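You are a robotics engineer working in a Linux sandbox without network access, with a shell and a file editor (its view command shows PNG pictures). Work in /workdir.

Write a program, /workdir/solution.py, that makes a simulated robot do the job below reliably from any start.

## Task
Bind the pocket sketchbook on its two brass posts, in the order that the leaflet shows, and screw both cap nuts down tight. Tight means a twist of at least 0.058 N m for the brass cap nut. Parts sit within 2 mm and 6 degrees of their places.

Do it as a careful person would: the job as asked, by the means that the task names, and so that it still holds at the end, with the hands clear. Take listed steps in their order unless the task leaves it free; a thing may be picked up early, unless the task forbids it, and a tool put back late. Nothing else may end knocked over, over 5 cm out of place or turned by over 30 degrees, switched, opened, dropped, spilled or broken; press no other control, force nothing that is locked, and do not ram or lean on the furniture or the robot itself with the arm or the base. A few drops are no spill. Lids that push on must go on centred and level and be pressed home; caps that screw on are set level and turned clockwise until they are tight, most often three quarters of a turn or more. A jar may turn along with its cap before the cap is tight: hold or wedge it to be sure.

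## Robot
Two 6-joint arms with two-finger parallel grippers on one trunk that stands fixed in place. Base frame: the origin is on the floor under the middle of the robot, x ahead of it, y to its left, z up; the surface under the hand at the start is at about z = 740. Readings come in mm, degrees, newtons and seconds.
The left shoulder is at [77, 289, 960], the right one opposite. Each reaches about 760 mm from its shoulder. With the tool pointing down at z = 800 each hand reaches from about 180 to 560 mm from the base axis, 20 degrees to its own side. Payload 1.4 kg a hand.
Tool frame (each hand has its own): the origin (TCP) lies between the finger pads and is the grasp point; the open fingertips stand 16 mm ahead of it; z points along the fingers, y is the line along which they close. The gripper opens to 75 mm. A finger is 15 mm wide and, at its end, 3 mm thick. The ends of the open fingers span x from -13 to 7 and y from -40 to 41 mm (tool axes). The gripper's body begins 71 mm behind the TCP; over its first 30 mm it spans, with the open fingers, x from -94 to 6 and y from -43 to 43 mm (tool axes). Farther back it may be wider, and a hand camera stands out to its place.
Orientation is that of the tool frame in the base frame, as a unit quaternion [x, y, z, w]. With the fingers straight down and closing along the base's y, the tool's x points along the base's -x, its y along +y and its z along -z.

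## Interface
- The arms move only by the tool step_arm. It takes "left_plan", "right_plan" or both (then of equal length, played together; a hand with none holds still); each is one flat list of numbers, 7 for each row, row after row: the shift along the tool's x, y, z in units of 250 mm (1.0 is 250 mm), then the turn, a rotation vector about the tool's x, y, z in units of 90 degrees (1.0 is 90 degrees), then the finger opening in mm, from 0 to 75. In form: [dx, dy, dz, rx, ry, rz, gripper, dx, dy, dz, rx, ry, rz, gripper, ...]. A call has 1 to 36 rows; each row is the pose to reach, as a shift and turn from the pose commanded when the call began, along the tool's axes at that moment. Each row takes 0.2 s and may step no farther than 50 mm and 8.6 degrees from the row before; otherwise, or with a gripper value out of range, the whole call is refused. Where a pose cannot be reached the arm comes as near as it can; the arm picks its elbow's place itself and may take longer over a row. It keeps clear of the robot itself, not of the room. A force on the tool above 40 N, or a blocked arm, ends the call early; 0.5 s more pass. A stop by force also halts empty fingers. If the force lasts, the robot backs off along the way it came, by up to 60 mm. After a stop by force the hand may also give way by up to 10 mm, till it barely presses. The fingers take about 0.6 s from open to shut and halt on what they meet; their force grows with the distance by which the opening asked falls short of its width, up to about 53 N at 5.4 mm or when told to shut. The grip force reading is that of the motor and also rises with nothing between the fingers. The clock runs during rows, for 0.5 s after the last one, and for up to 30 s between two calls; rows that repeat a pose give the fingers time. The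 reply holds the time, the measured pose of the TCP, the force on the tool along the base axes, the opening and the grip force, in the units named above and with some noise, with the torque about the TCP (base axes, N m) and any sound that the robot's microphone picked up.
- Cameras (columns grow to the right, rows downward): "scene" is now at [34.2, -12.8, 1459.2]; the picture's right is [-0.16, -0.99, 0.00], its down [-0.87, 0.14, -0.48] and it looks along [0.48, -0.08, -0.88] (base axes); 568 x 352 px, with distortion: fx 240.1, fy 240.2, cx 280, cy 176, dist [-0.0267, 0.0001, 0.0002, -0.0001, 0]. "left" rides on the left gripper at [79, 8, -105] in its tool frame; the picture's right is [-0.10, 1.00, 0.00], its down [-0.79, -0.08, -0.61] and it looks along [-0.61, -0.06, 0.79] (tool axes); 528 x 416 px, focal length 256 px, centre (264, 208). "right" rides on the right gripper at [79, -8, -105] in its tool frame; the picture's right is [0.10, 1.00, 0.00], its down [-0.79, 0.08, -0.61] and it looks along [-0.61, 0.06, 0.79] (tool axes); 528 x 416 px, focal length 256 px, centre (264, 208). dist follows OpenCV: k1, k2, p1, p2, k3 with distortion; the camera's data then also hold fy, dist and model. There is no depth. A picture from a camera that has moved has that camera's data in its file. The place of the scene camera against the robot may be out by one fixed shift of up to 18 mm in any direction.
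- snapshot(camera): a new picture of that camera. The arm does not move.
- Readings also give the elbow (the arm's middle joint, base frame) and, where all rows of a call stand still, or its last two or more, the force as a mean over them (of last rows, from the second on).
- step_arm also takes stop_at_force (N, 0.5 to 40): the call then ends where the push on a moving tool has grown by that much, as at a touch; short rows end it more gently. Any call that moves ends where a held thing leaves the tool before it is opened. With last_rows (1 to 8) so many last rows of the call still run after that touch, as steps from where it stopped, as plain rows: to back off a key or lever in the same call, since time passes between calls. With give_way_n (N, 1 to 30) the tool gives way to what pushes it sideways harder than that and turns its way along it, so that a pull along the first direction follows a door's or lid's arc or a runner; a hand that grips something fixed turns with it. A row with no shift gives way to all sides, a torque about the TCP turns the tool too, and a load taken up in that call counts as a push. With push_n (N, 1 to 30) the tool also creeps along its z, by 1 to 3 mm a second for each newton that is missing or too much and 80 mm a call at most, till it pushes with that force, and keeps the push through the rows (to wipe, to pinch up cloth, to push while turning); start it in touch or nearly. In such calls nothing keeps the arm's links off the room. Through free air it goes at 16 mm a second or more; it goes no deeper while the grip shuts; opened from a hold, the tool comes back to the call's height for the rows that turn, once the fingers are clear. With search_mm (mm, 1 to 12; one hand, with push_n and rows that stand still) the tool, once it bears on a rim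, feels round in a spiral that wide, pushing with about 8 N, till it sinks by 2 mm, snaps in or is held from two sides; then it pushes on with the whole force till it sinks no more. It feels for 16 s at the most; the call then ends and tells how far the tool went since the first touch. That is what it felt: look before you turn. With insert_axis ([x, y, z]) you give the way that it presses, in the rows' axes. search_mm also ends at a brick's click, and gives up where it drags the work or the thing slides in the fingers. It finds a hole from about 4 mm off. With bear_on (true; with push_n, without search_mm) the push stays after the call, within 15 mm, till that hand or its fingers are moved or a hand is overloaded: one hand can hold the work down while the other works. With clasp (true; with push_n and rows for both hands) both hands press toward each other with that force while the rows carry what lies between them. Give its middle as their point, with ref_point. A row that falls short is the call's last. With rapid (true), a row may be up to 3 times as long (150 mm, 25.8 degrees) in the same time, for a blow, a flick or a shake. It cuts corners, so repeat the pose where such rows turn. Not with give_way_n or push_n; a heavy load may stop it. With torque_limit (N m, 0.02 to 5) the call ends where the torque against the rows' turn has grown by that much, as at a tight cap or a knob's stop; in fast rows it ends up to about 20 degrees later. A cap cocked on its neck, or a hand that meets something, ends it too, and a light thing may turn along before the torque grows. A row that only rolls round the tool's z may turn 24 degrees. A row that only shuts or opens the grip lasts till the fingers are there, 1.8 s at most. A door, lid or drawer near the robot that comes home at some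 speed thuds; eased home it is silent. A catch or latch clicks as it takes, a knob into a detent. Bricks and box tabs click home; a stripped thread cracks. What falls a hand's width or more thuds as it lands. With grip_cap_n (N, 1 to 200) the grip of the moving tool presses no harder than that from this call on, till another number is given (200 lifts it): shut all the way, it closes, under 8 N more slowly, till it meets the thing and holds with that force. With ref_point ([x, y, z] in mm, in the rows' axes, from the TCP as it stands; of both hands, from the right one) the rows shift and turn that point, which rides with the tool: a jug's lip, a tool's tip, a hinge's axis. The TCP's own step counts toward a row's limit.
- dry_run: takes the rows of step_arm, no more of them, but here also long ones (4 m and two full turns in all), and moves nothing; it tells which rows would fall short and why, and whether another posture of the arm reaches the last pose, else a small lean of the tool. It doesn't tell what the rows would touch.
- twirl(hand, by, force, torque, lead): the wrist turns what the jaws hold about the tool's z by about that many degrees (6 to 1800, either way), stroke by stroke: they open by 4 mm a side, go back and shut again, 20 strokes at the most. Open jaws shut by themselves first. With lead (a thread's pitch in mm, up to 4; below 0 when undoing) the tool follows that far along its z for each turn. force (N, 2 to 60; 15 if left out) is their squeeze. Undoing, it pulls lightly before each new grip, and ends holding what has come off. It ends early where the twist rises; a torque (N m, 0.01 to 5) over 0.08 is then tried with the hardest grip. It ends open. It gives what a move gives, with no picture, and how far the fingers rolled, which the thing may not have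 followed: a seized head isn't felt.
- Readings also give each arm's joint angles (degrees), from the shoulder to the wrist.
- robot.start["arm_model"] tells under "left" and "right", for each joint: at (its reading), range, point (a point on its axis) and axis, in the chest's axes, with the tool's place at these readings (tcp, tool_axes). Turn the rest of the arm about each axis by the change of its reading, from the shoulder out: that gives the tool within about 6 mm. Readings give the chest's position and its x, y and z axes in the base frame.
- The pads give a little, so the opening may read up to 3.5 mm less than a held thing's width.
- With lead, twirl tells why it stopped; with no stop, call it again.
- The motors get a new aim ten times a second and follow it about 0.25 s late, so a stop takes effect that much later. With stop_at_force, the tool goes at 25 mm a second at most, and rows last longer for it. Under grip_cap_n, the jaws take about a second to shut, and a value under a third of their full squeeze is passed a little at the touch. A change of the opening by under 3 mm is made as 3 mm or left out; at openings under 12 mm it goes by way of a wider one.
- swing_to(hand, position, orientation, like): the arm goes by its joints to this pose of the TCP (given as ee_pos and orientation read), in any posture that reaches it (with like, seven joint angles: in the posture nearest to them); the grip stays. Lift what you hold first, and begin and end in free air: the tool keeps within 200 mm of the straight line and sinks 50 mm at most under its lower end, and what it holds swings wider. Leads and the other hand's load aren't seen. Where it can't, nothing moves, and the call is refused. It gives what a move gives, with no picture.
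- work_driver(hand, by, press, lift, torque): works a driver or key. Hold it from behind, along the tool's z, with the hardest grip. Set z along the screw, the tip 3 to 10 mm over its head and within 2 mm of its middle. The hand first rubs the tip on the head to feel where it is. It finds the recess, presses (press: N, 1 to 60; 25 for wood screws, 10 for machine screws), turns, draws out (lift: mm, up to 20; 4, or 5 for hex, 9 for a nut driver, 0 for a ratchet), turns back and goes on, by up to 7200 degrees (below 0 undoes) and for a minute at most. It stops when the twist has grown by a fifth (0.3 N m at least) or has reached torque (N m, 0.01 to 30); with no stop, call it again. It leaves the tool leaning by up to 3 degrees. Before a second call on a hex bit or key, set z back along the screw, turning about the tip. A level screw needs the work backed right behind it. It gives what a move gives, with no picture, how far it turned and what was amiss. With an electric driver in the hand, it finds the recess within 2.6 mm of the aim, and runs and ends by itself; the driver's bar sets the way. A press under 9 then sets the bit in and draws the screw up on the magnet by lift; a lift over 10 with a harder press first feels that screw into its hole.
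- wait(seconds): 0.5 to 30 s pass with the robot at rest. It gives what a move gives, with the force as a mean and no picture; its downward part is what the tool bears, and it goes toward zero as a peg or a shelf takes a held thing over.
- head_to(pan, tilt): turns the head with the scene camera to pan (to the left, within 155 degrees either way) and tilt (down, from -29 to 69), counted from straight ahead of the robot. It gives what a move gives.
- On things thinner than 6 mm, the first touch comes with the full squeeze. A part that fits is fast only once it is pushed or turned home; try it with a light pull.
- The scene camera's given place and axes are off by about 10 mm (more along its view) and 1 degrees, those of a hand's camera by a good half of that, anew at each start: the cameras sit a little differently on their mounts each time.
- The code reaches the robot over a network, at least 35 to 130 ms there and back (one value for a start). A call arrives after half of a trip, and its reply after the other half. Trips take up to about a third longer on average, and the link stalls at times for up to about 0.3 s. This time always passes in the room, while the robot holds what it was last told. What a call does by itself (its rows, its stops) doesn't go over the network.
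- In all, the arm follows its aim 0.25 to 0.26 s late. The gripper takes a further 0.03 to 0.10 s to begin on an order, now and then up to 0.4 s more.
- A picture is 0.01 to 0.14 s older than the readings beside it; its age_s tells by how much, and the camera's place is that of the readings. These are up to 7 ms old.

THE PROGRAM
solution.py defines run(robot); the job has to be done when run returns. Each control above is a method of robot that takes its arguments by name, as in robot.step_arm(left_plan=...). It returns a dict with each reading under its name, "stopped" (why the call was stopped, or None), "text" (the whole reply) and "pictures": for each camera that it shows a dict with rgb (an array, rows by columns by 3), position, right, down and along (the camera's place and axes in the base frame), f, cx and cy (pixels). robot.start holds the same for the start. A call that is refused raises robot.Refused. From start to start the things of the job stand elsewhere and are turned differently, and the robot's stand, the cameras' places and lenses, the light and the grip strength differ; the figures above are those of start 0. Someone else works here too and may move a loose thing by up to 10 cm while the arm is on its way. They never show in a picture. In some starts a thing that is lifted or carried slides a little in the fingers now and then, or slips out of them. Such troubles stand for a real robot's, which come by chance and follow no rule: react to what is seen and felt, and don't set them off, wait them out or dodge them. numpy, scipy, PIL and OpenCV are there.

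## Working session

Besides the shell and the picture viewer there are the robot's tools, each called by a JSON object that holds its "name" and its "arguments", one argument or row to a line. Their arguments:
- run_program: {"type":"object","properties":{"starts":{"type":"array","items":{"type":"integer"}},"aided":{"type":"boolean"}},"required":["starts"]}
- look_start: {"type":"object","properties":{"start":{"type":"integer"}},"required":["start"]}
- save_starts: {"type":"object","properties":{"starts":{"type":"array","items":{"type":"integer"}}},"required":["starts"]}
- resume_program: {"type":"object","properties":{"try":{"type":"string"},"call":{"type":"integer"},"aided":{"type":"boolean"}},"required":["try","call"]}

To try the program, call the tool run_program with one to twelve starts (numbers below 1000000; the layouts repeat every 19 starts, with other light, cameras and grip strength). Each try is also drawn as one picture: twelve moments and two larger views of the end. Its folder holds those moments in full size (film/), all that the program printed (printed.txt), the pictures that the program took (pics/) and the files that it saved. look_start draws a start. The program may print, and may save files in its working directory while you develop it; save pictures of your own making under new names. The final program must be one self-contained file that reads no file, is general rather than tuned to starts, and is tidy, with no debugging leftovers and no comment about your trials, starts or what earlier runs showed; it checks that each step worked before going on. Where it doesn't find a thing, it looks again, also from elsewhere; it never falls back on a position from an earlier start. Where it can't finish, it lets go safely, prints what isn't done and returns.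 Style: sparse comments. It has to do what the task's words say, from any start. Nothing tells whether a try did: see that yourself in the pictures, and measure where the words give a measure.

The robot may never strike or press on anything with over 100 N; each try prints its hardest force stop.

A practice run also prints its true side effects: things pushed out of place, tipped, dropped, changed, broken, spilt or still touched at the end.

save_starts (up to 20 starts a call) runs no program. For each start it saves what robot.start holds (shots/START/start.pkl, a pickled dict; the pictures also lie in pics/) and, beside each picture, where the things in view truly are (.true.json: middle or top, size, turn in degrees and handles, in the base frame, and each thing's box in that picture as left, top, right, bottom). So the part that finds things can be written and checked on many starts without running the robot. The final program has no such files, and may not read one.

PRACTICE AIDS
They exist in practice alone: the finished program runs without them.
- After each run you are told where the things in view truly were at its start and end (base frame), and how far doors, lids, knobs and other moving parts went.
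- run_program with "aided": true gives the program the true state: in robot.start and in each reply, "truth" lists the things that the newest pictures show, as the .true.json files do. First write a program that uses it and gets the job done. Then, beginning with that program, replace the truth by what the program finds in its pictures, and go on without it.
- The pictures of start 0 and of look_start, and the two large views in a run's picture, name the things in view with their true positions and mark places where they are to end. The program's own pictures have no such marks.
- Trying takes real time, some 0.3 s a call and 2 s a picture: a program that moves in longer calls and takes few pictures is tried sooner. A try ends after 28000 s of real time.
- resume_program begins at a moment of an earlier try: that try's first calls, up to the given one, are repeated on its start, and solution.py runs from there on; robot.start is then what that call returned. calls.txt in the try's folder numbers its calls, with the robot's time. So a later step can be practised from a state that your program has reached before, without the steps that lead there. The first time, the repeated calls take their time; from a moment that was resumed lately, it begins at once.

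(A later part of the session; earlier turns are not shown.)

```bash
cd /workdir; ls -ld --time-style=full-iso runs/033* | awk '{print $7,$9}' | cut -c1-8,19- | tr '\n' ' '; cat > dev/lg.sh <<'E'
#!/bin/bash
# lg.sh run from to : log lines of pictures from..to
awk -v a=$2 -v b=$3 '{n=substr($1,2)+0} n>=a && n<=b' /workdir/runs/$1/log.txt | grep -vE "${4:-  level}" | sed 's/  */ /g' | cut -c1-170
E
chmod +x dev/lg.sh; for s in 0 1 5 6 10 13; do echo; echo == $s; f=runs/033_start$s/log.txt; n=$(grep -n "see painted" $f | head -1 | cut -d: -f1); tail -n +$n $f | grep -v "  level" | sed 's/  */ /g' | awk '{print} /CKPT/{exit}' | cut -c1-150 | tail -14; done
```

```text
00:40:07 runs/033_start0 00:40:33 runs/033_start1 01:11:27 runs/033_start10 00:31:37 runs/033_start12 00:39:41 runs/033_start13 00:41:14 runs/033_start3 00:58:09 runs/033_start4 00:41:36 runs/033_start5 00:40:58 runs/033_start6 00:38:57 runs/033_start7 00:28:26 runs/033_start8 00:40:41 runs/033_start9 
== 0
p78 c221 down [-0.96 -1.43 -1.26 0.18 -0.45 0.24] [-1.9, 0.8, 0.1]
p78 c221 width 55.1 31.1
p79 c226 held 0.99 [ 0.94 -2.04 0.26 -0.34 0.15 0.63]
p80 c229 book 0.8 0.91 0.41 5 [-2.64 -9.79 9.72 0.23 0.07 1.04]
p81 c231 book 0.72 0.85 0.26 5 [-1.11 -0.51 8.85 0.03 0.05 -0.36]
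p82 c233 track 0.79 53 [-0.64 -0.19 -0.42 -0.08] E [ 0.17 -1.6 5.78 -0.38 -0.25 0.04] [0.3, 0.5, 0.6]
p83 c235 track 0.78 51 [ 0.49 -0.11 0.09 -0.09] E [ 0.03 -1.83 5.15 -0.43 -0.34 0.11] [4.6, -3.2, -0.9]
p84 c237 track 0.79 53 [-0.48 0.01 -0.18 0.03] E [ 0.37 -1.31 5.75 -0.17 -0.2 0.13] [0.2, -0.2, 0.1]
p85 c239 track 0.79 53 [ 0.13 -0.01 -0.21 0.03] E [ 0.11 -1.21 5.87 0.05 -0.39 0. ] [0.3, -1.1, 0.6]
p86 c241 track 0.83 52 [ 0.52 -0.36 -0.55 -0.05] E [-0.18 -0.29 5.71 -0.32 -0.26 0.22] [0.7, -0.1, 0.0]
p87 c243 track 0.92 37 [ 0.12 1.96 -0.04 0.08] E [-1.03 -2.4 -4.74 -0.28 -0.01 -0.07] [0.4, -0.5, 0.5]
p87 c243 release 3.22 [ 1.18 -2.41 0.71 0.41 -0.04 0.05] [0.4, -0.5, 0.5]
p88 c246 book 0.8 0.82 0.65 5 [-3.2 -1.83 7.31 0.85 5.13 -0.24]
p88 c246 CKPT 246 t 440.3 00:28:00

== 1
p79 c234 see painted cover 0.95 0.46 [ 1.37 -5.46 -2.58 0.48 -0.41 -1.65]
p80 c236 see painted cover 0.95 0.54 [-1.47 -2.03 -2.09 0.3 -0.18 -0.24]
p80 c236 down [-2.32 -1.94 -1.23 0.21 -0.21 0.02] [-2.6, 0.5, -0.2]
p80 c236 width 55.4 30.0
p81 c241 held 0.71 [ 1.3 -3.64 -0.91 -2.93 5.31 0.09]
p82 c245 held 0.95 [ 0.56 -0.3 0.28 2.69 -5.43 2.25]
p82 c245 book 0.75 0.88 0.29 5 [0.83 1.17 8.24 0.25 0.02 0.12]
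p83 c247 book 0.77 0.88 0.41 5 [-0.73 -0.62 8.63 0.03 0.04 -0.37]
p84 c249 track 0.85 48 [-0.61 -0.76 -0.09 -0.03] E [ 1.1 0.32 4.16 -0.33 0.26 0.12] [-0.6, 0.0, 0.4]
p85 c251 track 0.89 47 [ 0.06 -0.16 -0.14 -0.01] E [ 0.41 0.24 3.77 0.22 -0.02 0.08] [-0.4, 1.3, -0.3]
p86 c253 track 0.91 35 [-0.12 -0.56 -0.07 0.03] E [ 0.14 0.29 -6.05 0.18 0.06 -0.16] [-0.1, 0.1, -0.9]
p86 c253 release 2.26 [ 0.14 0.19 1.28 -0.01 0.01 0.13] [-0.1, 0.1, -0.9]
p87 c256 book 0.76 0.83 0.35 5 [ 1.86 0.71 5.05 -0.19 3.11 -0.36]
p87 c256 CKPT 256 t 455.1 00:29:46

== 5
p72 c210 see painted cover 0.98 0.56 [-0.29 0.8 -0.52 -0.05 0.03 0.11]
p72 c210 down [ 1.27 0.41 1.52 -0.02 0.27 -0.06] [-1.2, 0.0, 0.2]
p72 c210 width 55.2 28.5
p73 c215 held 1.0 [ 0.05 0.3 -0.3 0.24 0.19 -0.64]
p74 c218 book 0.82 0.92 0.47 5 [-2.23 -7.91 10.25 0.14 0.02 -0.7 ]
p75 c220 book 0.75 0.88 0.26 5 [-0.74 -0.36 9.07 0.16 0.04 -0.2 ]
p76 c222 track 0.88 48 [-1.27 1.46 0.43 -0.09] E [ 1.74 -1.61 3.47 -0.04 0.04 -0.12] [-1.2, 2.5, 0.6]
p77 c224 track 0.84 51 [-0.27 0.88 0.51 -0.1 ] E [ 2.39 -1.32 4.54 -0.01 0.07 0.14] [0.5, 0.0, -0.2]
p78 c226 track 0.85 48 [-0.03 -3.74 -0.1 0.09] E [ 0.56 3.29 5.19 0. -0.08 -0.1 ] [-0.1, 1.2, -0.1]
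p79 c228 track 0.83 46 [ 0.05 -0.11 0.02 0.02] E [ 0.06 -0.15 4.02 -0.02 -0.04 -0.32] [0.7, 0.8, 0.8]
p80 c230 track 0.89 38 [ 0.01 -0.06 -0.01 0.02] E [ 0.76 -0.93 -5.18 0.09 -0.08 -0.35] [0.0, 0.2, 1.3]
p80 c230 release 5.42 [ 0.03 -1.12 3.63 -0.03 -0.09 0.45] [0.0, 0.2, 1.3]
p81 c233 book 0.72 0.77 0.42 5 [ 1.74 -0.68 8.06 2.78 -1.13 1.02]
p81 c233 CKPT 233 t 396.3 00:26:49

== 6
p82 c235 see painted cover 0.85 0.05 [-0.41 8.17 -1.72 2.14 -1.07 0.01]
p83 c237 see painted cover 0.81 0.21 [-0.7 2.95 -0.85 1.46 0.16 0.27]
p83 c237 down [-0.09 0.05 0.15 0.2 -0.11 -0.27] [-1.1, -0.2, 1.1]
p83 c237 width 55.1 29.1
p84 c243 held 0.99 [ 6.15 0.03 -0.09 -1.65 0.24 0.18]
p85 c246 book 0.82 0.91 0.5 5 [ -4.51 -14.13 10.52 -0.03 0.05 0.69]
p86 c248 book 0.73 0.86 0.26 5 [-0.6 -1.09 9.18 0.13 0.02 -0.25]
p87 c250 track 0.85 46 [-1.53 2.24 0.12 -0.03] E [ 0.88 -2.1 2.75 -0.05 0.32 -0.1 ] [-1.0, 1.5, 0.4]
p88 c252 track 0.83 46 [-0.12 -0.33 0.13 -0.01] E [ 0.48 0.15 2.89 0.1 -0. 0.19] [-0.2, -0.6, 1.1]
p89 c254 track 0.87 38 [-2.15 -3.2 -0.09 -0.03] E [ 2.09 3.93 -6.57 0.13 0.05 -0.04] [0.1, 0.1, 0.5]
p89 c254 release 4.16 [-1.21 3.82 4.2 -0.19 -0.01 -0.01] [0.1, 0.1, 0.5]
p90 c257 book 0.91 0.96 0.58 1 [ 0.15 4.51 7.85 -0.09 4.28 -0.04]
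p90 c257 CKPT 257 t 455.3 00:28:18

== 10
p87 c238 down [-0. 0.63 2.99 -0.05 0.09 0.24] [-0.6, 0.6, -0.2]
p87 c238 width 55.1 29.0
p88 c243 held 0.99 [ 0.14 1.71 0.11 0.69 0.29 -1.01]
p89 c247 book 0.73 0.88 0.18 5 [2.09 0.98 6.2 0.13 0.01 0.15]
p90 c249 book 0.72 0.88 0.15 5 [-2.98 -1.63 8.64 0.16 0.08 -0.3 ]
p91 c251 track 0.74 54 [-0.75 1.22 0.17 -0.09] E [ 2.31 -2.56 5.98 -0.19 -0.65 0.15] [-1.2, 1.5, -0.1]
p92 c253 track 0.76 50 [ 0.29 0.32 -0.38 -0.06] E [ 0.78 -1.22 5.15 -0.19 -0.46 0.03] [1.1, -0.9, -0.4]
p93 c255 track 0.77 52 [-0.16 -0.21 -0.01 -0.04] E [ 1.48 -1.5 6.15 -0.38 -0.64 0.18] [-0.1, -0.1, 0.2]
p94 c257 track 0.77 52 [-0.22 -0.27 0.01 0.01] E [ 1.26 -0.86 5.25 -0.18 -0.59 0.04] [-0.1, -0.6, 0.4]
p95 c259 track 0.73 48 [-0.03 -1.1 0.17 -0.05] E [ 0.67 0.05 4.32 -0.25 -0.43 0.1 ] [0.2, -0.5, -0.5]
p96 c261 track 0.78 40 [-1.42 -0.29 -0.16 0.03] E [ 2.05 -1.42 -5.15 -0.25 -0.23 -0.03] [1.1, -0.2, 0.8]
p96 c261 release 7.78 [-0.72 -1.37 6.12 0.28 -0.19 -0.12] [1.1, -0.2, 0.8]
p97 c264 book 0.86 0.95 0.27 5 [ 2.94 -0.59 7.55 0.37 3.94 -0.1 ]
p97 c264 CKPT 264 t 454.4 00:29:11

== 13
p105 c304 width 55.4 32.6
p106 c309 held 0.98 [ 0.86 -1.23 -0.52 0.01 0.38 0.72]
p107 c312 book 0.71 0.69 0.79 5 [ 4.33 -19.82 1.88 0.04 -0.05 -1.53]
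p108 c314 book 0.66 0.81 0.15 5 [-2.91 -0.46 11.04 0.18 0.05 0.04]
p109 c316 track 0.78 46 [-0.8 -1.82 -0.06 0.03] E [ 0.51 1.42 3.73 -0.03 -0.05 -0.02] [0.6, 0.1, -0.5]
p110 c318 track 0.78 45 [-0.32 3.48 0.08 -0.11] E [-0.34 -3.93 3.94 -0.03 0.08 0.14] [1.1, 0.6, 1.1]
p111 c320 track 0.83 46 [-0.34 0.77 0.28 -0.08] E [ 0.32 -1.24 3.93 -0.02 0.04 0.05] [0.7, 0.2, 0.4]
p112 c322 track 0.87 46 [0.08 0.96 0.3 0.03] E [ 0.35 -1.2 3.56 0.26 0.08 -0.09] [0.7, 0.3, 0.8]
p113 c324 track 0.8 45 [ 0.1 1.31 -0.57 -0.07] E [-0.41 -1.65 4.65 0.37 -0.03 0.1 ] [-0.2, 1.3, 0.2]
p114 c326 track 0.82 44 [-0.13 1.35 0.16 -0.05] E [-0.56 -1.39 4.02 0.07 0.04 -0. ] [-0.9, 1.6, -0.4]
p115 c328 track 0.86 21 [ 0.03 -2. 0.15 0.12] E [-0.64 1.67 -6.78 0.26 -0.01 -0.3 ] [-0.8, 0.1, 0.2]
p115 c328 release 4.09 [ 1.46 1.48 3.63 -0.13 -0.02 0.39] [-0.8, 0.1, 0.2]
p116 c331 book 0.91 1.0 0.38 1 [ 0.5 2.23 9.88 0.12 4.45 -0.32]
p116 c331 CKPT 331 t 583.0 00:31:17
```

```bash
cd /workdir && wc -l dev/p*.py && ls dev dev/old runs | head -120
```

```text
  226 dev/p1_core.py
  287 dev/p2_plates.py
  273 dev/p3_arm.py
  174 dev/p4_table.py
  392 dev/p5_binder.py
  394 dev/p6_nuts.py
 1746 total
dev:
base0.py
build.py
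cal0.py
col.py
devhooks.py
ed.py
expA.py
fake.py
finger.py
kin.py
lg.sh
mont.py
old
p1_core.py
p2_plates.py
p3_arm.py
p4_table.py
p5_binder.py
p6_nuts.py
rec.py
t_axis.py
t_body.py
t_body2.py
t_book.py
t_coarse.py
t_nut.py
t_nutpics.py
t_plan.py
t_post.py
t_reach.py
t_spot.py
t_table.py
t_turns.py
x_body.py
x_fric.py
x_nut1.py
x_nut2.py
x_nut3.py
x_nut4.py
x_nut5.py
x_nut6.py
x_nut7.py
x_nut8.py
x_nutpics.py
x_retight.py
x_stack.py
x_survey.py
x_thread.py

dev/old:
p1_core.py
p2_plates.py
p3_arm.py
p4_table.py
p5_b.py
p5_binder.py
p6_b.py

runs:
002_start6
003_start0
004_start0
005_start0
006_start12
006_start3
006_start6
006_start9
007_start2
008_start2
009_start2
010_start2
011_start2
012_start0
012_start1
012_start10
012_start12
012_start3
012_start5
012_start6
012_start8
013_start2
014_start1
014_start2
014_start5
015_start1
015_start12
015_start2
015_start5
016_start2
017_start2
018_start2
019_start2
020_start2
021_start2
022_start2
023_start2
024_start2
025_start2
026_start0
026_start1
026_start10
026_start13
026_start19
026_start25
026_start3
026_start6
027_start2
028_start2
029_start2
030_start2
031_start2
032_start2
033_start0
033_start1
033_start10
033_start12
033_start13
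033_start3
033_start4
```

```bash
cd /workdir && cat dev/p1_core.py dev/p2_plates.py
```

```text
"""Bind the pocket sketchbook: stack six parts on the two posts and screw both cap nuts down."""
from types import SimpleNamespace

import cv2
import numpy as np
from scipy.optimize import linear_sum_assignment
from scipy.spatial.transform import Rotation

UP = np.array([0., 0., 1.])


# ---------------------------------------------------------------- geometry (mm, degrees)

def frame(R=np.eye(3), t=(0, 0, 0)):
    M = np.eye(4)
    M[:3, :3], M[:3, 3] = R, t
    return M


def rot(v):
    return cv2.Rodrigues(np.radians(np.asarray(v, float)))[0]


def rotvec(R):
    return Rotation.from_matrix(R[:3, :3]).as_rotvec(degrees=True)


def shift(x=0, y=0, z=0):
    return frame(t=(x, y, z))


def turn(x=0, y=0, z=0):
    return frame(rot((x, y, z)))


def flat(x, y, z, yaw=0):
    return frame(rot((0, 0, yaw)), (x, y, z))


def inv(M):
    return frame(M[:3, :3].T, -M[:3, :3].T @ M[:3, 3])


def apply(M, X):
    return np.asarray(X, float) @ M[:3, :3].T + M[:3, 3]


def norm(v):
    return np.linalg.norm(v, axis=-1)


def unit(v):
    return v / np.maximum(norm(v), 1e-9)[..., None]


def wrap(a):
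    return (a + 180) % 360 - 180


def yaw_of(M):
    return np.degrees(np.arctan2(M[1, 0], M[0, 0]))


def tilt_of(M):
    return np.degrees(np.arccos(np.clip(M[2, 2], -1, 1)))


def levelled(M, z=None):
    return flat(M[0, 3], M[1, 3], M[2, 3] if z is None else z, yaw_of(M))


def twist(M):
    return np.r_[M[:3, 3], rotvec(M)]


def untwist(d):
    return frame(rot(d[3:]), d[:3])


def ramp(x, low, high):
    return np.clip((x - low) / (high - low), 0, 1)


# ---------------------------------------------------------------- edge models and their fit to a picture
# A model has a row for each edge sample: point, tangent, direction away from the plain side.

def line(a, b, out, step):
    a, b = np.asarray(a, float), np.asarray(b, float)
    n = max(1, int(round(norm(b - a) / step)))
    X = a + (np.arange(n)[:, None] + .5) / n * (b - a)
    return np.c_[X, np.tile(unit(b - a), (n, 1)), np.tile(out, (n, 1))]


def arc(centre, radius, angles, sense=1):
    a = np.radians(angles)
    radial = np.c_[np.cos(a), np.sin(a), 0 * a]
    return np.c_[centre + radius * radial, np.cross(UP, radial), sense * radial]


class View:
    """A picture, the pose of its camera, and the pixels that the hand hides."""

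    def __init__(self, pic, pose=None):
        self.f, self.centre = pic['f'], np.array([pic['cx'], pic['cy']]) - .5
        rgb = np.ascontiguousarray(pic['rgb'][..., :3], np.uint8)
        if pic.get('dist') is not None:
            K = np.array([[self.f, 0, self.centre[0]], [0, pic.get('fy', self.f), self.centre[1]], [0, 0, 1]])
            square = K.copy()
            square[1, 1] = self.f
            rgb = cv2.undistort(rgb, K, np.array(pic['dist'], float), None, square)
        self.rgb = rgb.astype(np.float32)
        self.log = np.log(self.rgb + 30)
        axes = Rotation.from_matrix(np.array([pic['right'], pic['down'], pic['along']]).T).as_matrix()
        self.given = frame(axes, pic['position'])
        self.pose = self.given if pose is None else pose
        self.hidden = np.zeros(rgb.shape[:2], np.uint8)

    def pixels(self, X):
        return X[..., :2] / np.maximum(X[..., 2:], 1) * self.f + self.centre

    def project(self, X):
        return self.pixels(apply(inv(self.pose), X))

    def ray(self, uv):
        d = (np.asarray(uv, float) - self.centre) / self.f
        return np.concatenate([d, np.ones_like(d[..., :1])], -1) @ self.pose[:3, :3].T

    def on_level(self, uv, z):
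        d = self.ray(uv)
        return self.pose[:3, 3] + d * (z - self.pose[2, 3]) / np.minimum(d[..., 2:], -1e-3)

    def sample(self, image, uv, how=cv2.INTER_LINEAR):
        shape = uv.shape[:-1]
        uv = uv.reshape(shape[0], -1, 2).astype(np.float32)
        out = cv2.remap(image, uv, None, how, borderMode=cv2.BORDER_REPLICATE)
        return out.reshape(shape + image.shape[2:])

    def sees(self, uv, hidden=None):
        h, w = self.hidden.shape
        inside = (uv[..., 0] > 2) & (uv[..., 1] > 2) & (uv[..., 0] < w - 3) & (uv[..., 1] < h - 3)
        return inside & (self.sample(self.hidden if hidden is None else hidden, uv, cv2.INTER_NEAREST) == 0)

    def cover(self, mask, X, margin):
        """Mark the convex hull of camera-frame points in a mask."""
        hull = cv2.convexHull(np.clip(self.pixels(X), -3000, 3000).round().astype(np.int32))
        cv2.fillConvexPoly(mask, hull, 1)
        cv2.polylines(mask, [hull], True, 1, 2 * margin + 1)
        return mask

    def trace(self, M, model):
        """Pixels and outward normals of a model at the camera-frame pose M."""
        X = apply(M, model[:, :3])
        uv = self.pixels(X)
        along = self.pixels(X + .1 * model[:, 3:6] @ M[:3, :3].T) - uv
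        out = self.pixels(X + .1 * model[:, 6:9] @ M[:3, :3].T) - uv
        n = unit(along[:, ::-1] * [1, -1])
        return uv, n * np.where((n * out).sum(1) < 0, -1, 1)[:, None]

    def edges(self, uv, n, reach, plain):
        """Offsets of the edges along each normal, weighted by strength and by an even surface behind them."""
        s = np.arange(-reach - plain - 1, reach + 1.6, .5)
        P = uv[:, None] + s[:, None] * n[:, None]
        side = (n[:, ::-1] * [1, -1])[:, None]
        profile = sum(self.sample(self.rgb, P + k * side, cv2.INTER_CUBIC) for k in (-1, 0, 1)) / 3
        change = profile[:, 2:] - profile[:, :-2]
        g, contrast = norm(change), norm(change / (profile[:, 1:-1] + 30))
        m = int(2 * plain) + 1
        low, mid, high, strength = g[:, m - 1:-2], g[:, m:-1], g[:, m + 1:], contrast[:, m:-1]
        behind = np.max([contrast[:, m - k:-1 - k] for k in range(4, m)], 0)
        weight = ramp(strength, .03, .13) * strength ** 2 / (strength ** 2 + 3 * behind ** 2 + 1e-9)
        weight *= (mid >= low) & (mid > high)
        offset = s[m + 1:-2] + .25 * (low - high) / np.minimum(low - 2 * mid + high, -1e-6)
        best = np.argsort(-weight, 1)[:, :4]
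        return np.take_along_axis(offset, best, 1), np.take_along_axis(weight, best, 1)

    def fit(self, M, model, reach, sigma, prior=None, hidden=None, plain=5):
        """Refine a camera-frame pose; sigma is the prior's spread along and about the model's axes.
        Returns the pose and, per sample, 1 (on an edge), 0 (not on one) or nan (out of sight)."""
        prior = M if prior is None else prior
        info = np.diag(1 / np.array(sigma, float) ** 2)
        for span, widths in ((reach, np.geomspace(reach / 1.5, .9, 7)), (2.5, (.9, .6, .45, .4, .4))):
            rows = model(M) if callable(model) else model
            uv, n = self.trace(M, rows)
            seen = self.sees(uv, hidden)
            found = np.full(len(rows), np.nan)
            if seen.sum() < 4:
                return M, found
            uv, n, X = uv[seen], n[seen], rows[seen, :3]
            offset, weight = self.edges(uv, n, span, plain)
            for width in widths:
                Xc = apply(M, X)
                r = offset - ((self.pixels(Xc) - uv) * n).sum(1)[:, None]
                w = weight * np.exp(-.5 * (r / width) ** 2)
                w /= w.sum(1, keepdims=True) + .1
                pull = np.c_[n, -(n * Xc[:, :2]).sum(1) / Xc[:, 2]] * self.f / Xc[:, 2:] @ M[:3, :3]
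                J = np.c_[pull, np.radians(np.cross(X, pull))] / (1.5 * width)
                H = J.T @ (J * w.sum(1)[:, None]) + info
                b = J.T @ (w * r).sum(1) / (1.5 * width) + info @ twist(inv(M) @ prior)
                M = M @ untwist(np.linalg.solve(H, b))
            found[seen] = ((weight > .08) & (abs(r) < .7)).any(1)
        return M, found

    def align(self, poses, model, radius, hidden=None, darker=False):
        """Of these poses, each moved about in the picture, the one that lies best on edges."""
        image = cv2.GaussianBlur(self.log, (0, 0), 1.5)
        gx, gy = cv2.Sobel(image, -1, 1, 0, scale=1 / 8), cv2.Sobel(image, -1, 0, 1, scale=1 / 8)
        steps = np.arange(-radius, radius + .1, 2.)
        moves = np.stack(np.meshgrid(steps, steps), -1).reshape(-1, 2)
        best = (-1, poses[0])
        for M in poses:
            uv, n = self.trace(M, model)
            P = uv + moves[:, None]
            g = self.sample(gx, P) * n[:, :1] + self.sample(gy, P) * n[:, 1:]
            g = g.sum(2) / 1.7 if darker else norm(g)
            seen = self.sees(P, hidden)
            score = (np.clip(g, -.1, .12) * seen).sum(1) / (seen.sum(1) + .2 * len(uv))
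            k = score.argmax()
            if score[k] > best[0]:
                depth = apply(M, model[:, :3])[:, 2].mean()
                best = score[k], shift(*moves[k] * depth / self.f) @ M
        return best[1]


def share(found):
    seen = np.isfinite(found)
    return found[seen].mean() if seen.any() else 0.
from p1_core import *  # dev
# ---------------------------------------------------------------- the flat parts
# A plate's frame: origin on its top face between the holes, x along it away from them, z up.

TABLE, BOARD, RIBS = 740., 746., 755.
POST_TOP, POST_Y, POST_R, HOLE_R, HOLE_IN = 785., 17., 2.5, 3., 11.


class Plate:
    def __init__(self, name, size, tint, tab=None):
        self.name, (self.length, self.width, self.thick), self.tab = name, size, tab
        self.tint = np.array(tint, np.float32)
        self.end = self.length - HOLE_IN
        self.mid = self.length / 2 - HOLE_IN
        w, r = self.width / 2, 3.
        rows = [line((-HOLE_IN, r - w, 0), (-HOLE_IN, w - r, 0), (-1, 0, 0), 1.5)]
        for s in (-1, 1):
            rows.append(line((r - HOLE_IN, s * w, 0), (12, s * w, 0), (0, s, 0), 1))
            rows.append(line((12, s * w, 0), (self.end - r, s * w, 0), (0, s, 0), 3))
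            rows.append(arc((r - HOLE_IN, s * (w - r), 0), r, s * np.array([110, 135, 160])))
        far = line((self.end, r - w, 0), (self.end, w - r, 0), (1, 0, 0), 2)
        if tab:
            far[:, 0] += HOLE_IN * (far[:, 1] * tab > 2)
            far = far[abs(far[:, 1] * tab - 2) > 2]
        self.outline = np.vstack(rows + [far])
        self.holes = np.vstack([arc((0, s * POST_Y, 0), HOLE_R, np.arange(0, 360, 24), -1) for s in (-1, 1)])
        self.model = self.outline if name == 'back' else np.vstack([self.outline, self.holes])
        self.box = np.array([(x, y, z) for x in (-HOLE_IN, self.end + HOLE_IN * bool(tab))
                             for y in (-w, w) for z in (0, -self.thick)])
        self.face = np.array([(x, y, 0) for x in np.linspace(8, self.end - 8, 16) for y in np.linspace(-19, 19, 6)])

    def reversed(self, M):
        return M @ flat(2 * self.mid, 0, 0, 180)


BACK = Plate('back', (160, 56, 4), (-5, 3, 2))
BLACK = Plate('black page block', (157, 54, 8), (-1.5, -1.5, -1.5))
ORANGE = Plate('orange divider', (157, 54, 3), (3, 0, -3), tab=1)
KRAFT = Plate('kraft page block', (157, 54, 8), (6, 0, -6))
PINK = Plate('pink divider', (157, 54, 3), (5, -9, 4), tab=-1)
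WHITE = Plate('white page block', (157, 54, 8), (1, 1.5, 2.5))
COVER = Plate('painted cover', (160, 56, 4), (-5, 5, 0))
ORDER = (BLACK, ORANGE, KRAFT, PINK, WHITE, COVER)


def hsv(rgb):
    out = cv2.cvtColor(np.asarray(rgb, np.float32).reshape(-1, 1, 3) / 255, cv2.COLOR_RGB2HSV)
    return np.moveaxis(out.reshape(np.shape(rgb)), -1, 0)


def looks_like(plate, view, M):
    """0 to 1: how well the colours at this camera-frame pose suit the plate."""
    uv = view.pixels(apply(M, plate.face))
    rgb = view.sample(view.rgb, uv)[view.sees(uv)]
    if len(rgb) < 20:
        return 0.
    h, s, v = hsv(rgb)

    def hue(centre, width):
        return ramp(abs(wrap(h - centre)), width + 8, width)

    if plate in (BACK, COVER):
        green = np.mean(hue(175, 60) * ramp(s, .1, .2))
        spread = np.percentile(abs(wrap(h - np.median(h))), 70)
        return ramp(green, .25, .55) * (ramp(spread, 12, 6) if plate is BACK else ramp(spread, 6, 12))
    if plate is BLACK:
        return np.mean(ramp(s * v, .12, .06) * ramp(v, .6, .45))
    if plate is WHITE:
        return np.mean(ramp(s, .4, .15) * ramp(v, .25, .5))
    if plate is PINK:
        return np.mean(hue(335, 30) * ramp(s, .05, .2))
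    warm = np.mean(hue(34, 16) * ramp(s, .15, .25))
    strong = np.median(s + .5 * np.maximum(v - .9, 0))
    orange = .5 + .5 * np.tanh((strong - .56) / .2)
    return warm * ramp(strong, .22, .34) * (.3 + .7 * (orange if plate is ORANGE else 1 - orange))


def rectangles(view, tint, size, centre, radius, step, count=6, yaws=range(0, 180, 4)):
    """Level rectangles that stand out from their surroundings in this tint: (score, pose of the middle)."""
    image = np.dstack([cv2.GaussianBlur(view.log @ tint, (0, 0), .7), 1 - view.hidden.astype(np.float32)])
    K = np.array([[view.f, 0, view.centre[0]], [0, view.f, view.centre[1]], [0, 0, 1]])
    a, b = (int(round(v / 2 / step)) for v in size)
    r = int(radius / step)
    n = r + a + 8
    d = max(2, int(round(4.5 / step)))

    def part(image, x, y):
        return image[n - r + y:n + r + 1 + y, n - r + x:n + r + 1 + x]

    found = []
    for yaw in yaws:
        grid = flat(*centre, yaw) @ shift(-n * step, -n * step)
        H = K @ (inv(view.pose) @ grid)[:3, [0, 1, 3]] * [step, step, 1]
        top = cv2.warpPerspective(image, H, (2 * n + 1,) * 2, flags=cv2.INTER_LINEAR | cv2.WARP_INVERSE_MAP)
        top[..., 1] = top[..., 1] > .99
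        top[..., 0] *= top[..., 1]
        along, across = cv2.blur(top, (a - 2, 2)), cv2.blur(top, (2, 2 * b - 4))
        sides = [(along, x, s * (b - d), x, s * (b + d)) for x in (-a // 2, a // 2) for s in (-1, 1)]
        sides += [(across, s * (a - d - 1), 0, s * (a + d + 1), 0) for s in (-1, 1)]
        total, weight, worst = 0, 0, 1
        for strip, x0, y0, x1, y1 in sides:
            inner, outer = part(strip, x0, y0), part(strip, x1, y1)
            seen = np.minimum(inner[..., 1], outer[..., 1]) > .3
            step_up = np.tanh(inner[..., 0] / (inner[..., 1] + 1e-6) - outer[..., 0] / (outer[..., 1] + 1e-6))
            total, weight = total + step_up * seen, weight + seen
            worst = np.minimum(worst, np.where(seen, step_up, .5))
        score = cv2.GaussianBlur((.6 * total / (weight + .5) + .4 * worst).astype(np.float32) * (weight > 3), (0, 0), 1.2)
        for _ in range(count):
            _, best, _, (x, y) = cv2.minMaxLoc(score)
            found.append((best, flat(*centre, yaw) @ shift((x - r) * step, (y - r) * step)))
            cv2.circle(score, (x, y), b, -1, -1)
    kept = []
    for score, M in sorted(found, key=lambda item: -item[0]):
        if score > .1 and all(norm(M[:2, 3] - other[:2, 3]) > size[1] / 2 for _, other in kept):
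            kept.append((score, M))
    return kept[:count]


def candidates(view, plate, centre, radius, step):
    """Likely level poses of a plate, best first; which end has the holes is left open."""
    out = []
    for score, M in rectangles(view, plate.tint, (plate.length, plate.width), centre, radius, step):
        M = M @ shift(-plate.mid)
        out.append((score * looks_like(plate, view, inv(view.pose) @ M), M))
    return sorted((c for c in out if c[0] > .1), key=lambda c: -c[0])


def posts(height, sides=(-1, 1)):
    """Outline of the posts over a face that lies this far under their tips."""
    def model(M):
        eye, rows = inv(M)[:3, 3], [np.zeros((0, 9))]
        for s in sides:
            foot = np.array([0, s * POST_Y, 0])
            away = np.degrees(np.arctan2(foot[1] - eye[1], -eye[0]))
            rim = foot + (height - 1.2) * UP
            rows.append(arc(rim, POST_R - .2, away + np.arange(-80, 81, 20)))
            for side in (-90, 90):
                out = rot((0, 0, away + side))[:, 0]
                rows.append(line(foot + POST_R * out + 2 * UP, rim + POST_R * out, out, 2))
        rows = np.vstack(rows)
        rows[:, 6:] *= -1
        return rows
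    return model


def hide_posts(view, M, height, mask):
    for s in (-1, 1):
        ring = arc((0, s * POST_Y, 0), POST_R, np.arange(0, 360, 45))[:, :3]
        view.cover(mask, apply(M, np.vstack([ring, ring + height * UP])), 2)
    return mask


def end_marks(view, plate, M):
    """How much of the holes (or posts) shows at the origin's end; nan where that end is out of sight."""
    if plate is BACK:
        found = view.fit(M, posts(POST_TOP - TABLE - BACK.thick), 3, (.5, .5, .5, 1.5, 1.5, .3), plain=3)[1]
    else:
        found = view.fit(M, plate.holes, 2.5, (.5, .5, .1, .1, .1, .3), plain=3)[1]
    return share(found) if np.isfinite(found).mean() > .4 else np.nan


def settle(view, plate, guess, radius=10, leaning=False):
    """Fit a plate near a world pose, either way round: (quality, camera-frame pose, evidence for its way round)."""
    M = inv(view.pose) @ guess @ shift(plate.mid)
    tilts = [(a, b) for a in (-12, 0, 12) for b in (-7, 0, 7)] if leaning else [(0, 0)]
    poses = [M @ shift(z=z) @ turn(a, b, c) @ shift(-plate.mid)
             for z in (-10, 0, 10) for c in (-2.5, 0, 2.5) for a, b in tilts]
    M = view.align(poses, plate.outline[plate.outline[:, 0] <= plate.end][::3], radius)
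    spread = (10, 10, 10, 6, 6, 5) if leaning else (10, 10, 10, 2, 2, 5)
    x = plate.outline[:, 0]
    weight = np.where(x >= plate.end, 1.5, np.where(x < 12, .5, 1))
    ways = []
    for start in (M, plate.reversed(M)):
        N = view.fit(start, plate.outline, 5, spread)[0]
        N, found = view.fit(N, plate.model, 3, spread, prior=start)
        found = found[:len(x)]
        seen = np.isfinite(found)
        quality = np.sum(found[seen] * weight[seen]) / max(weight[seen].sum(), .6 * weight.sum())
        ways.append((quality * min(1, 2.5 * looks_like(plate, view, N)), N, end_marks(view, plate, N)))
    marks = np.nan_to_num([w[2] for w in ways], nan=.35) + [w[0] for w in ways]
    quality, N, _ = ways[int(marks[1] > marks[0] + .05)]
    return quality, N, np.ptp(marks)


def spot(view, plate, centre, radius, leaning=False):
    """Search a picture for a plate; gives a list of what settle gives, the likeliest first."""
    found = [settle(view, plate, M, 6, leaning) for _, M in candidates(view, plate, centre, radius, 2.5)[:2]]
    return sorted((f for f in found if f[0] > .6), key=lambda f: -f[0] - looks_like(plate, view, f[1]))


# ---------------------------------------------------------------- the nuts
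# A nut's frame: origin in its middle, z toward its closed end.

NUT_R, NUT_END, NUT_HALF, NUT_WALL = 7.5, 6.2, 6., 4.7
NUT_START, PITCH = 10.8, .8
NUT_SHAPE = np.vstack([arc(s * z * UP, r, np.arange(0, 360, 10))[:, :3]
                       for r, z in ((NUT_END, NUT_HALF), (NUT_R, NUT_WALL)) for s in (-1, 1)])
AXES = np.array([rot((0, 0, a)) @ rot((0, t, 0)) @ UP for t in range(0, 91, 6)
                 for a in np.linspace(0, 360, 1 + int(60 * np.sin(np.radians(t))), endpoint=False)])


def nut_outline(M):
    """The nut's silhouette as a camera at this relative pose sees it."""
    X = apply(M, NUT_SHAPE)
    V = NUT_SHAPE[cv2.convexHull((1000 * X[:, :2] / X[:, 2:]).astype(np.float32), returnPoints=False).ravel()]
    V = np.vstack([V, V[:1]])
    ray = unit(inv(M)[:3, 3])
    run = np.r_[0, np.cumsum(norm(np.cross(np.diff(V, axis=0), ray)))]
    at = np.linspace(0, run[-1], 48, endpoint=False)
    P, Q, R = (np.c_[[np.interp(at + d, run, V[:, k], period=run[-1]) for k in range(3)]].T for d in (0, -.3, .3))
    return np.c_[P, unit(R - Q), unit(np.outer(P @ ray, ray) - P)]


NUT = SimpleNamespace(name='nut', width=2 * NUT_R, thick=NUT_HALF, box=NUT_SHAPE)


def yellowness(view):
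    return np.log(cv2.GaussianBlur(view.rgb, (0, 0), .6) + 10) @ np.float32([.7, 1.3, -2])


def brass_spots(view):
    """Round spots of a nut's size that are yellower than all around them: (strength, world point)."""
    log, yellow = np.log(cv2.GaussianBlur(view.rgb, (0, 0), .6) + 10), yellowness(view)
    painted = ramp(log[..., 1] - log[..., 0] + np.maximum(log[..., 2] - log[..., 1], 0), .2, .35)
    spots = []
    for r in (3, 4, 5, 7, 9, 12, 16):
        disc, wide, wider = (cv2.getStructuringElement(cv2.MORPH_ELLIPSE, (2 * int(k * r) + 1,) * 2) for k in (1, 1.5, 2))
        filled = cv2.morphologyEx(yellow, cv2.MORPH_CLOSE, disc)
        top = np.tanh(2 * cv2.morphologyEx(filled, cv2.MORPH_TOPHAT, wide))
        ring = wider - np.pad(wide, (len(wider) - len(wide)) // 2)
        score = cv2.filter2D(top, -1, disc / disc.sum()) - cv2.filter2D(1.5 * top + painted, -1, ring / ring.sum())
        for v, u in np.argwhere((score > .4) & (score == cv2.dilate(score, wide)) & (view.hidden == 0)):
            X = view.on_level((u, v), BOARD + 3)
            if .75 < NUT_R * view.f / apply(inv(view.pose), X)[2] / r < 1.4:
                spots.append((score[v, u], X))
    kept = []
    for score, X in sorted(spots, key=lambda item: -item[0]):
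        if all(norm(X - other) > 12 for _, other in kept):
            kept.append((score, X))
    return kept


class Sighting:
    """A loose nut near a world point, in one picture: its middle, and the misfit of each of the AXES."""

    def __init__(self, view, X):
        self.view, self.ray = view, unit(X - view.pose[:3, 3])
        across = unit(np.cross(self.ray, view.pose[:3, 0]))
        spokes = np.array([rot(a * self.ray) @ across for a in np.arange(0, 360, 7.5)])
        radii, yellow = np.arange(2, 15, .15), yellowness(view)
        for spread in (8, 8, 4, 3, 3):
            uv = view.project(X + radii[:, None] * spokes[:, None])
            fall = -cv2.GaussianBlur(np.gradient(view.sample(yellow, uv, cv2.INTER_CUBIC), axis=1), (0, 0), 3, sigmaY=.5)
            fall = np.maximum(fall, 0) * np.exp(-((radii - 8.1) / spread) ** 2) + 1e-9
            rgb = cv2.GaussianBlur(view.sample(view.rgb, uv, cv2.INTER_CUBIC), (0, 0), 1.5, sigmaY=.5)
            r = radii[(fall * norm(np.gradient(rgb, axis=1)) ** (spread < 8)).argmax(1)]
            weight = np.minimum(fall.max(1) / np.median(fall.max(1)), 1) * view.sees(uv[:, radii < 10]).all(1)
            weight, odd, d = weight * np.roll(weight, 24), (r - np.roll(r, 24)) / 2, np.zeros(3)
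            for _ in range(5):
                w = weight / (1 + ((odd - spokes @ d) / .5) ** 2)
                d = np.linalg.lstsq(spokes * w[:, None], odd * w, rcond=1e-3)[0]
            X = X + d
        self.X, self.ray = X, unit(X - view.pose[:3, 3])
        along = abs(AXES @ spokes.T)
        support = np.maximum(*(a * np.sqrt(1 - along ** 2) + b * along for a, b in ((NUT_R, NUT_WALL), (NUT_END, NUT_HALF))))
        miss = r - spokes @ d - (support[:, None] / np.maximum(spokes @ spokes.T, 1e-3)).min(2)
        size = np.median(miss, 1)
        outline = (np.log1p(((miss - size[:, None]) / .2) ** 2) @ weight + 9) / (weight.sum() + 1) + (size / .8) ** 2
        rim, normal = self.end_face(AXES, NUT_END, np.arange(-70, 71, 10))
        inner, outer = (view.sample(view.log, view.project(rim + k * normal), cv2.INTER_CUBIC) for k in (-.5, .5))
        contrast = np.sqrt(norm(inner - outer)).mean(1) + 1e-9
        self.misfit = outline + 2 * (1 - contrast / contrast.max())

    def end_face(self, axes, radius, angles):
        """For each axis, points of a circle on the end that shows, and the circle's normals in the picture."""
        facing = axes * np.where(axes @ self.ray > 0, -1, 1)[:, None]
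        side = unit(np.cross(facing, self.ray))
        a = np.radians(angles)[:, None]
        out = np.cos(a) * np.cross(facing, side)[:, None] + np.sin(a) * side[:, None]
        return self.X + NUT_HALF * facing[:, None] + radius * out, unit(np.cross(np.cross(facing[:, None], out), self.ray))

    def closed_end(self, axis):
        """Evidence that the axis points to the closed end: the open one shows a dark bore."""
        bore, ring = (np.median(self.view.sample(self.view.rgb.sum(2), self.view.project(
            self.end_face(axis[None], radius, np.arange(0, 360, 30))[0]))) for radius in (1, 4.5))
        LOG('  end', axis @ self.ray, bore / ring)  # dev
        return -np.sign(axis @ self.ray) * ramp(abs(axis @ self.ray), .25, .6) * np.clip(bore / ring - .8, -.2, .2)
```

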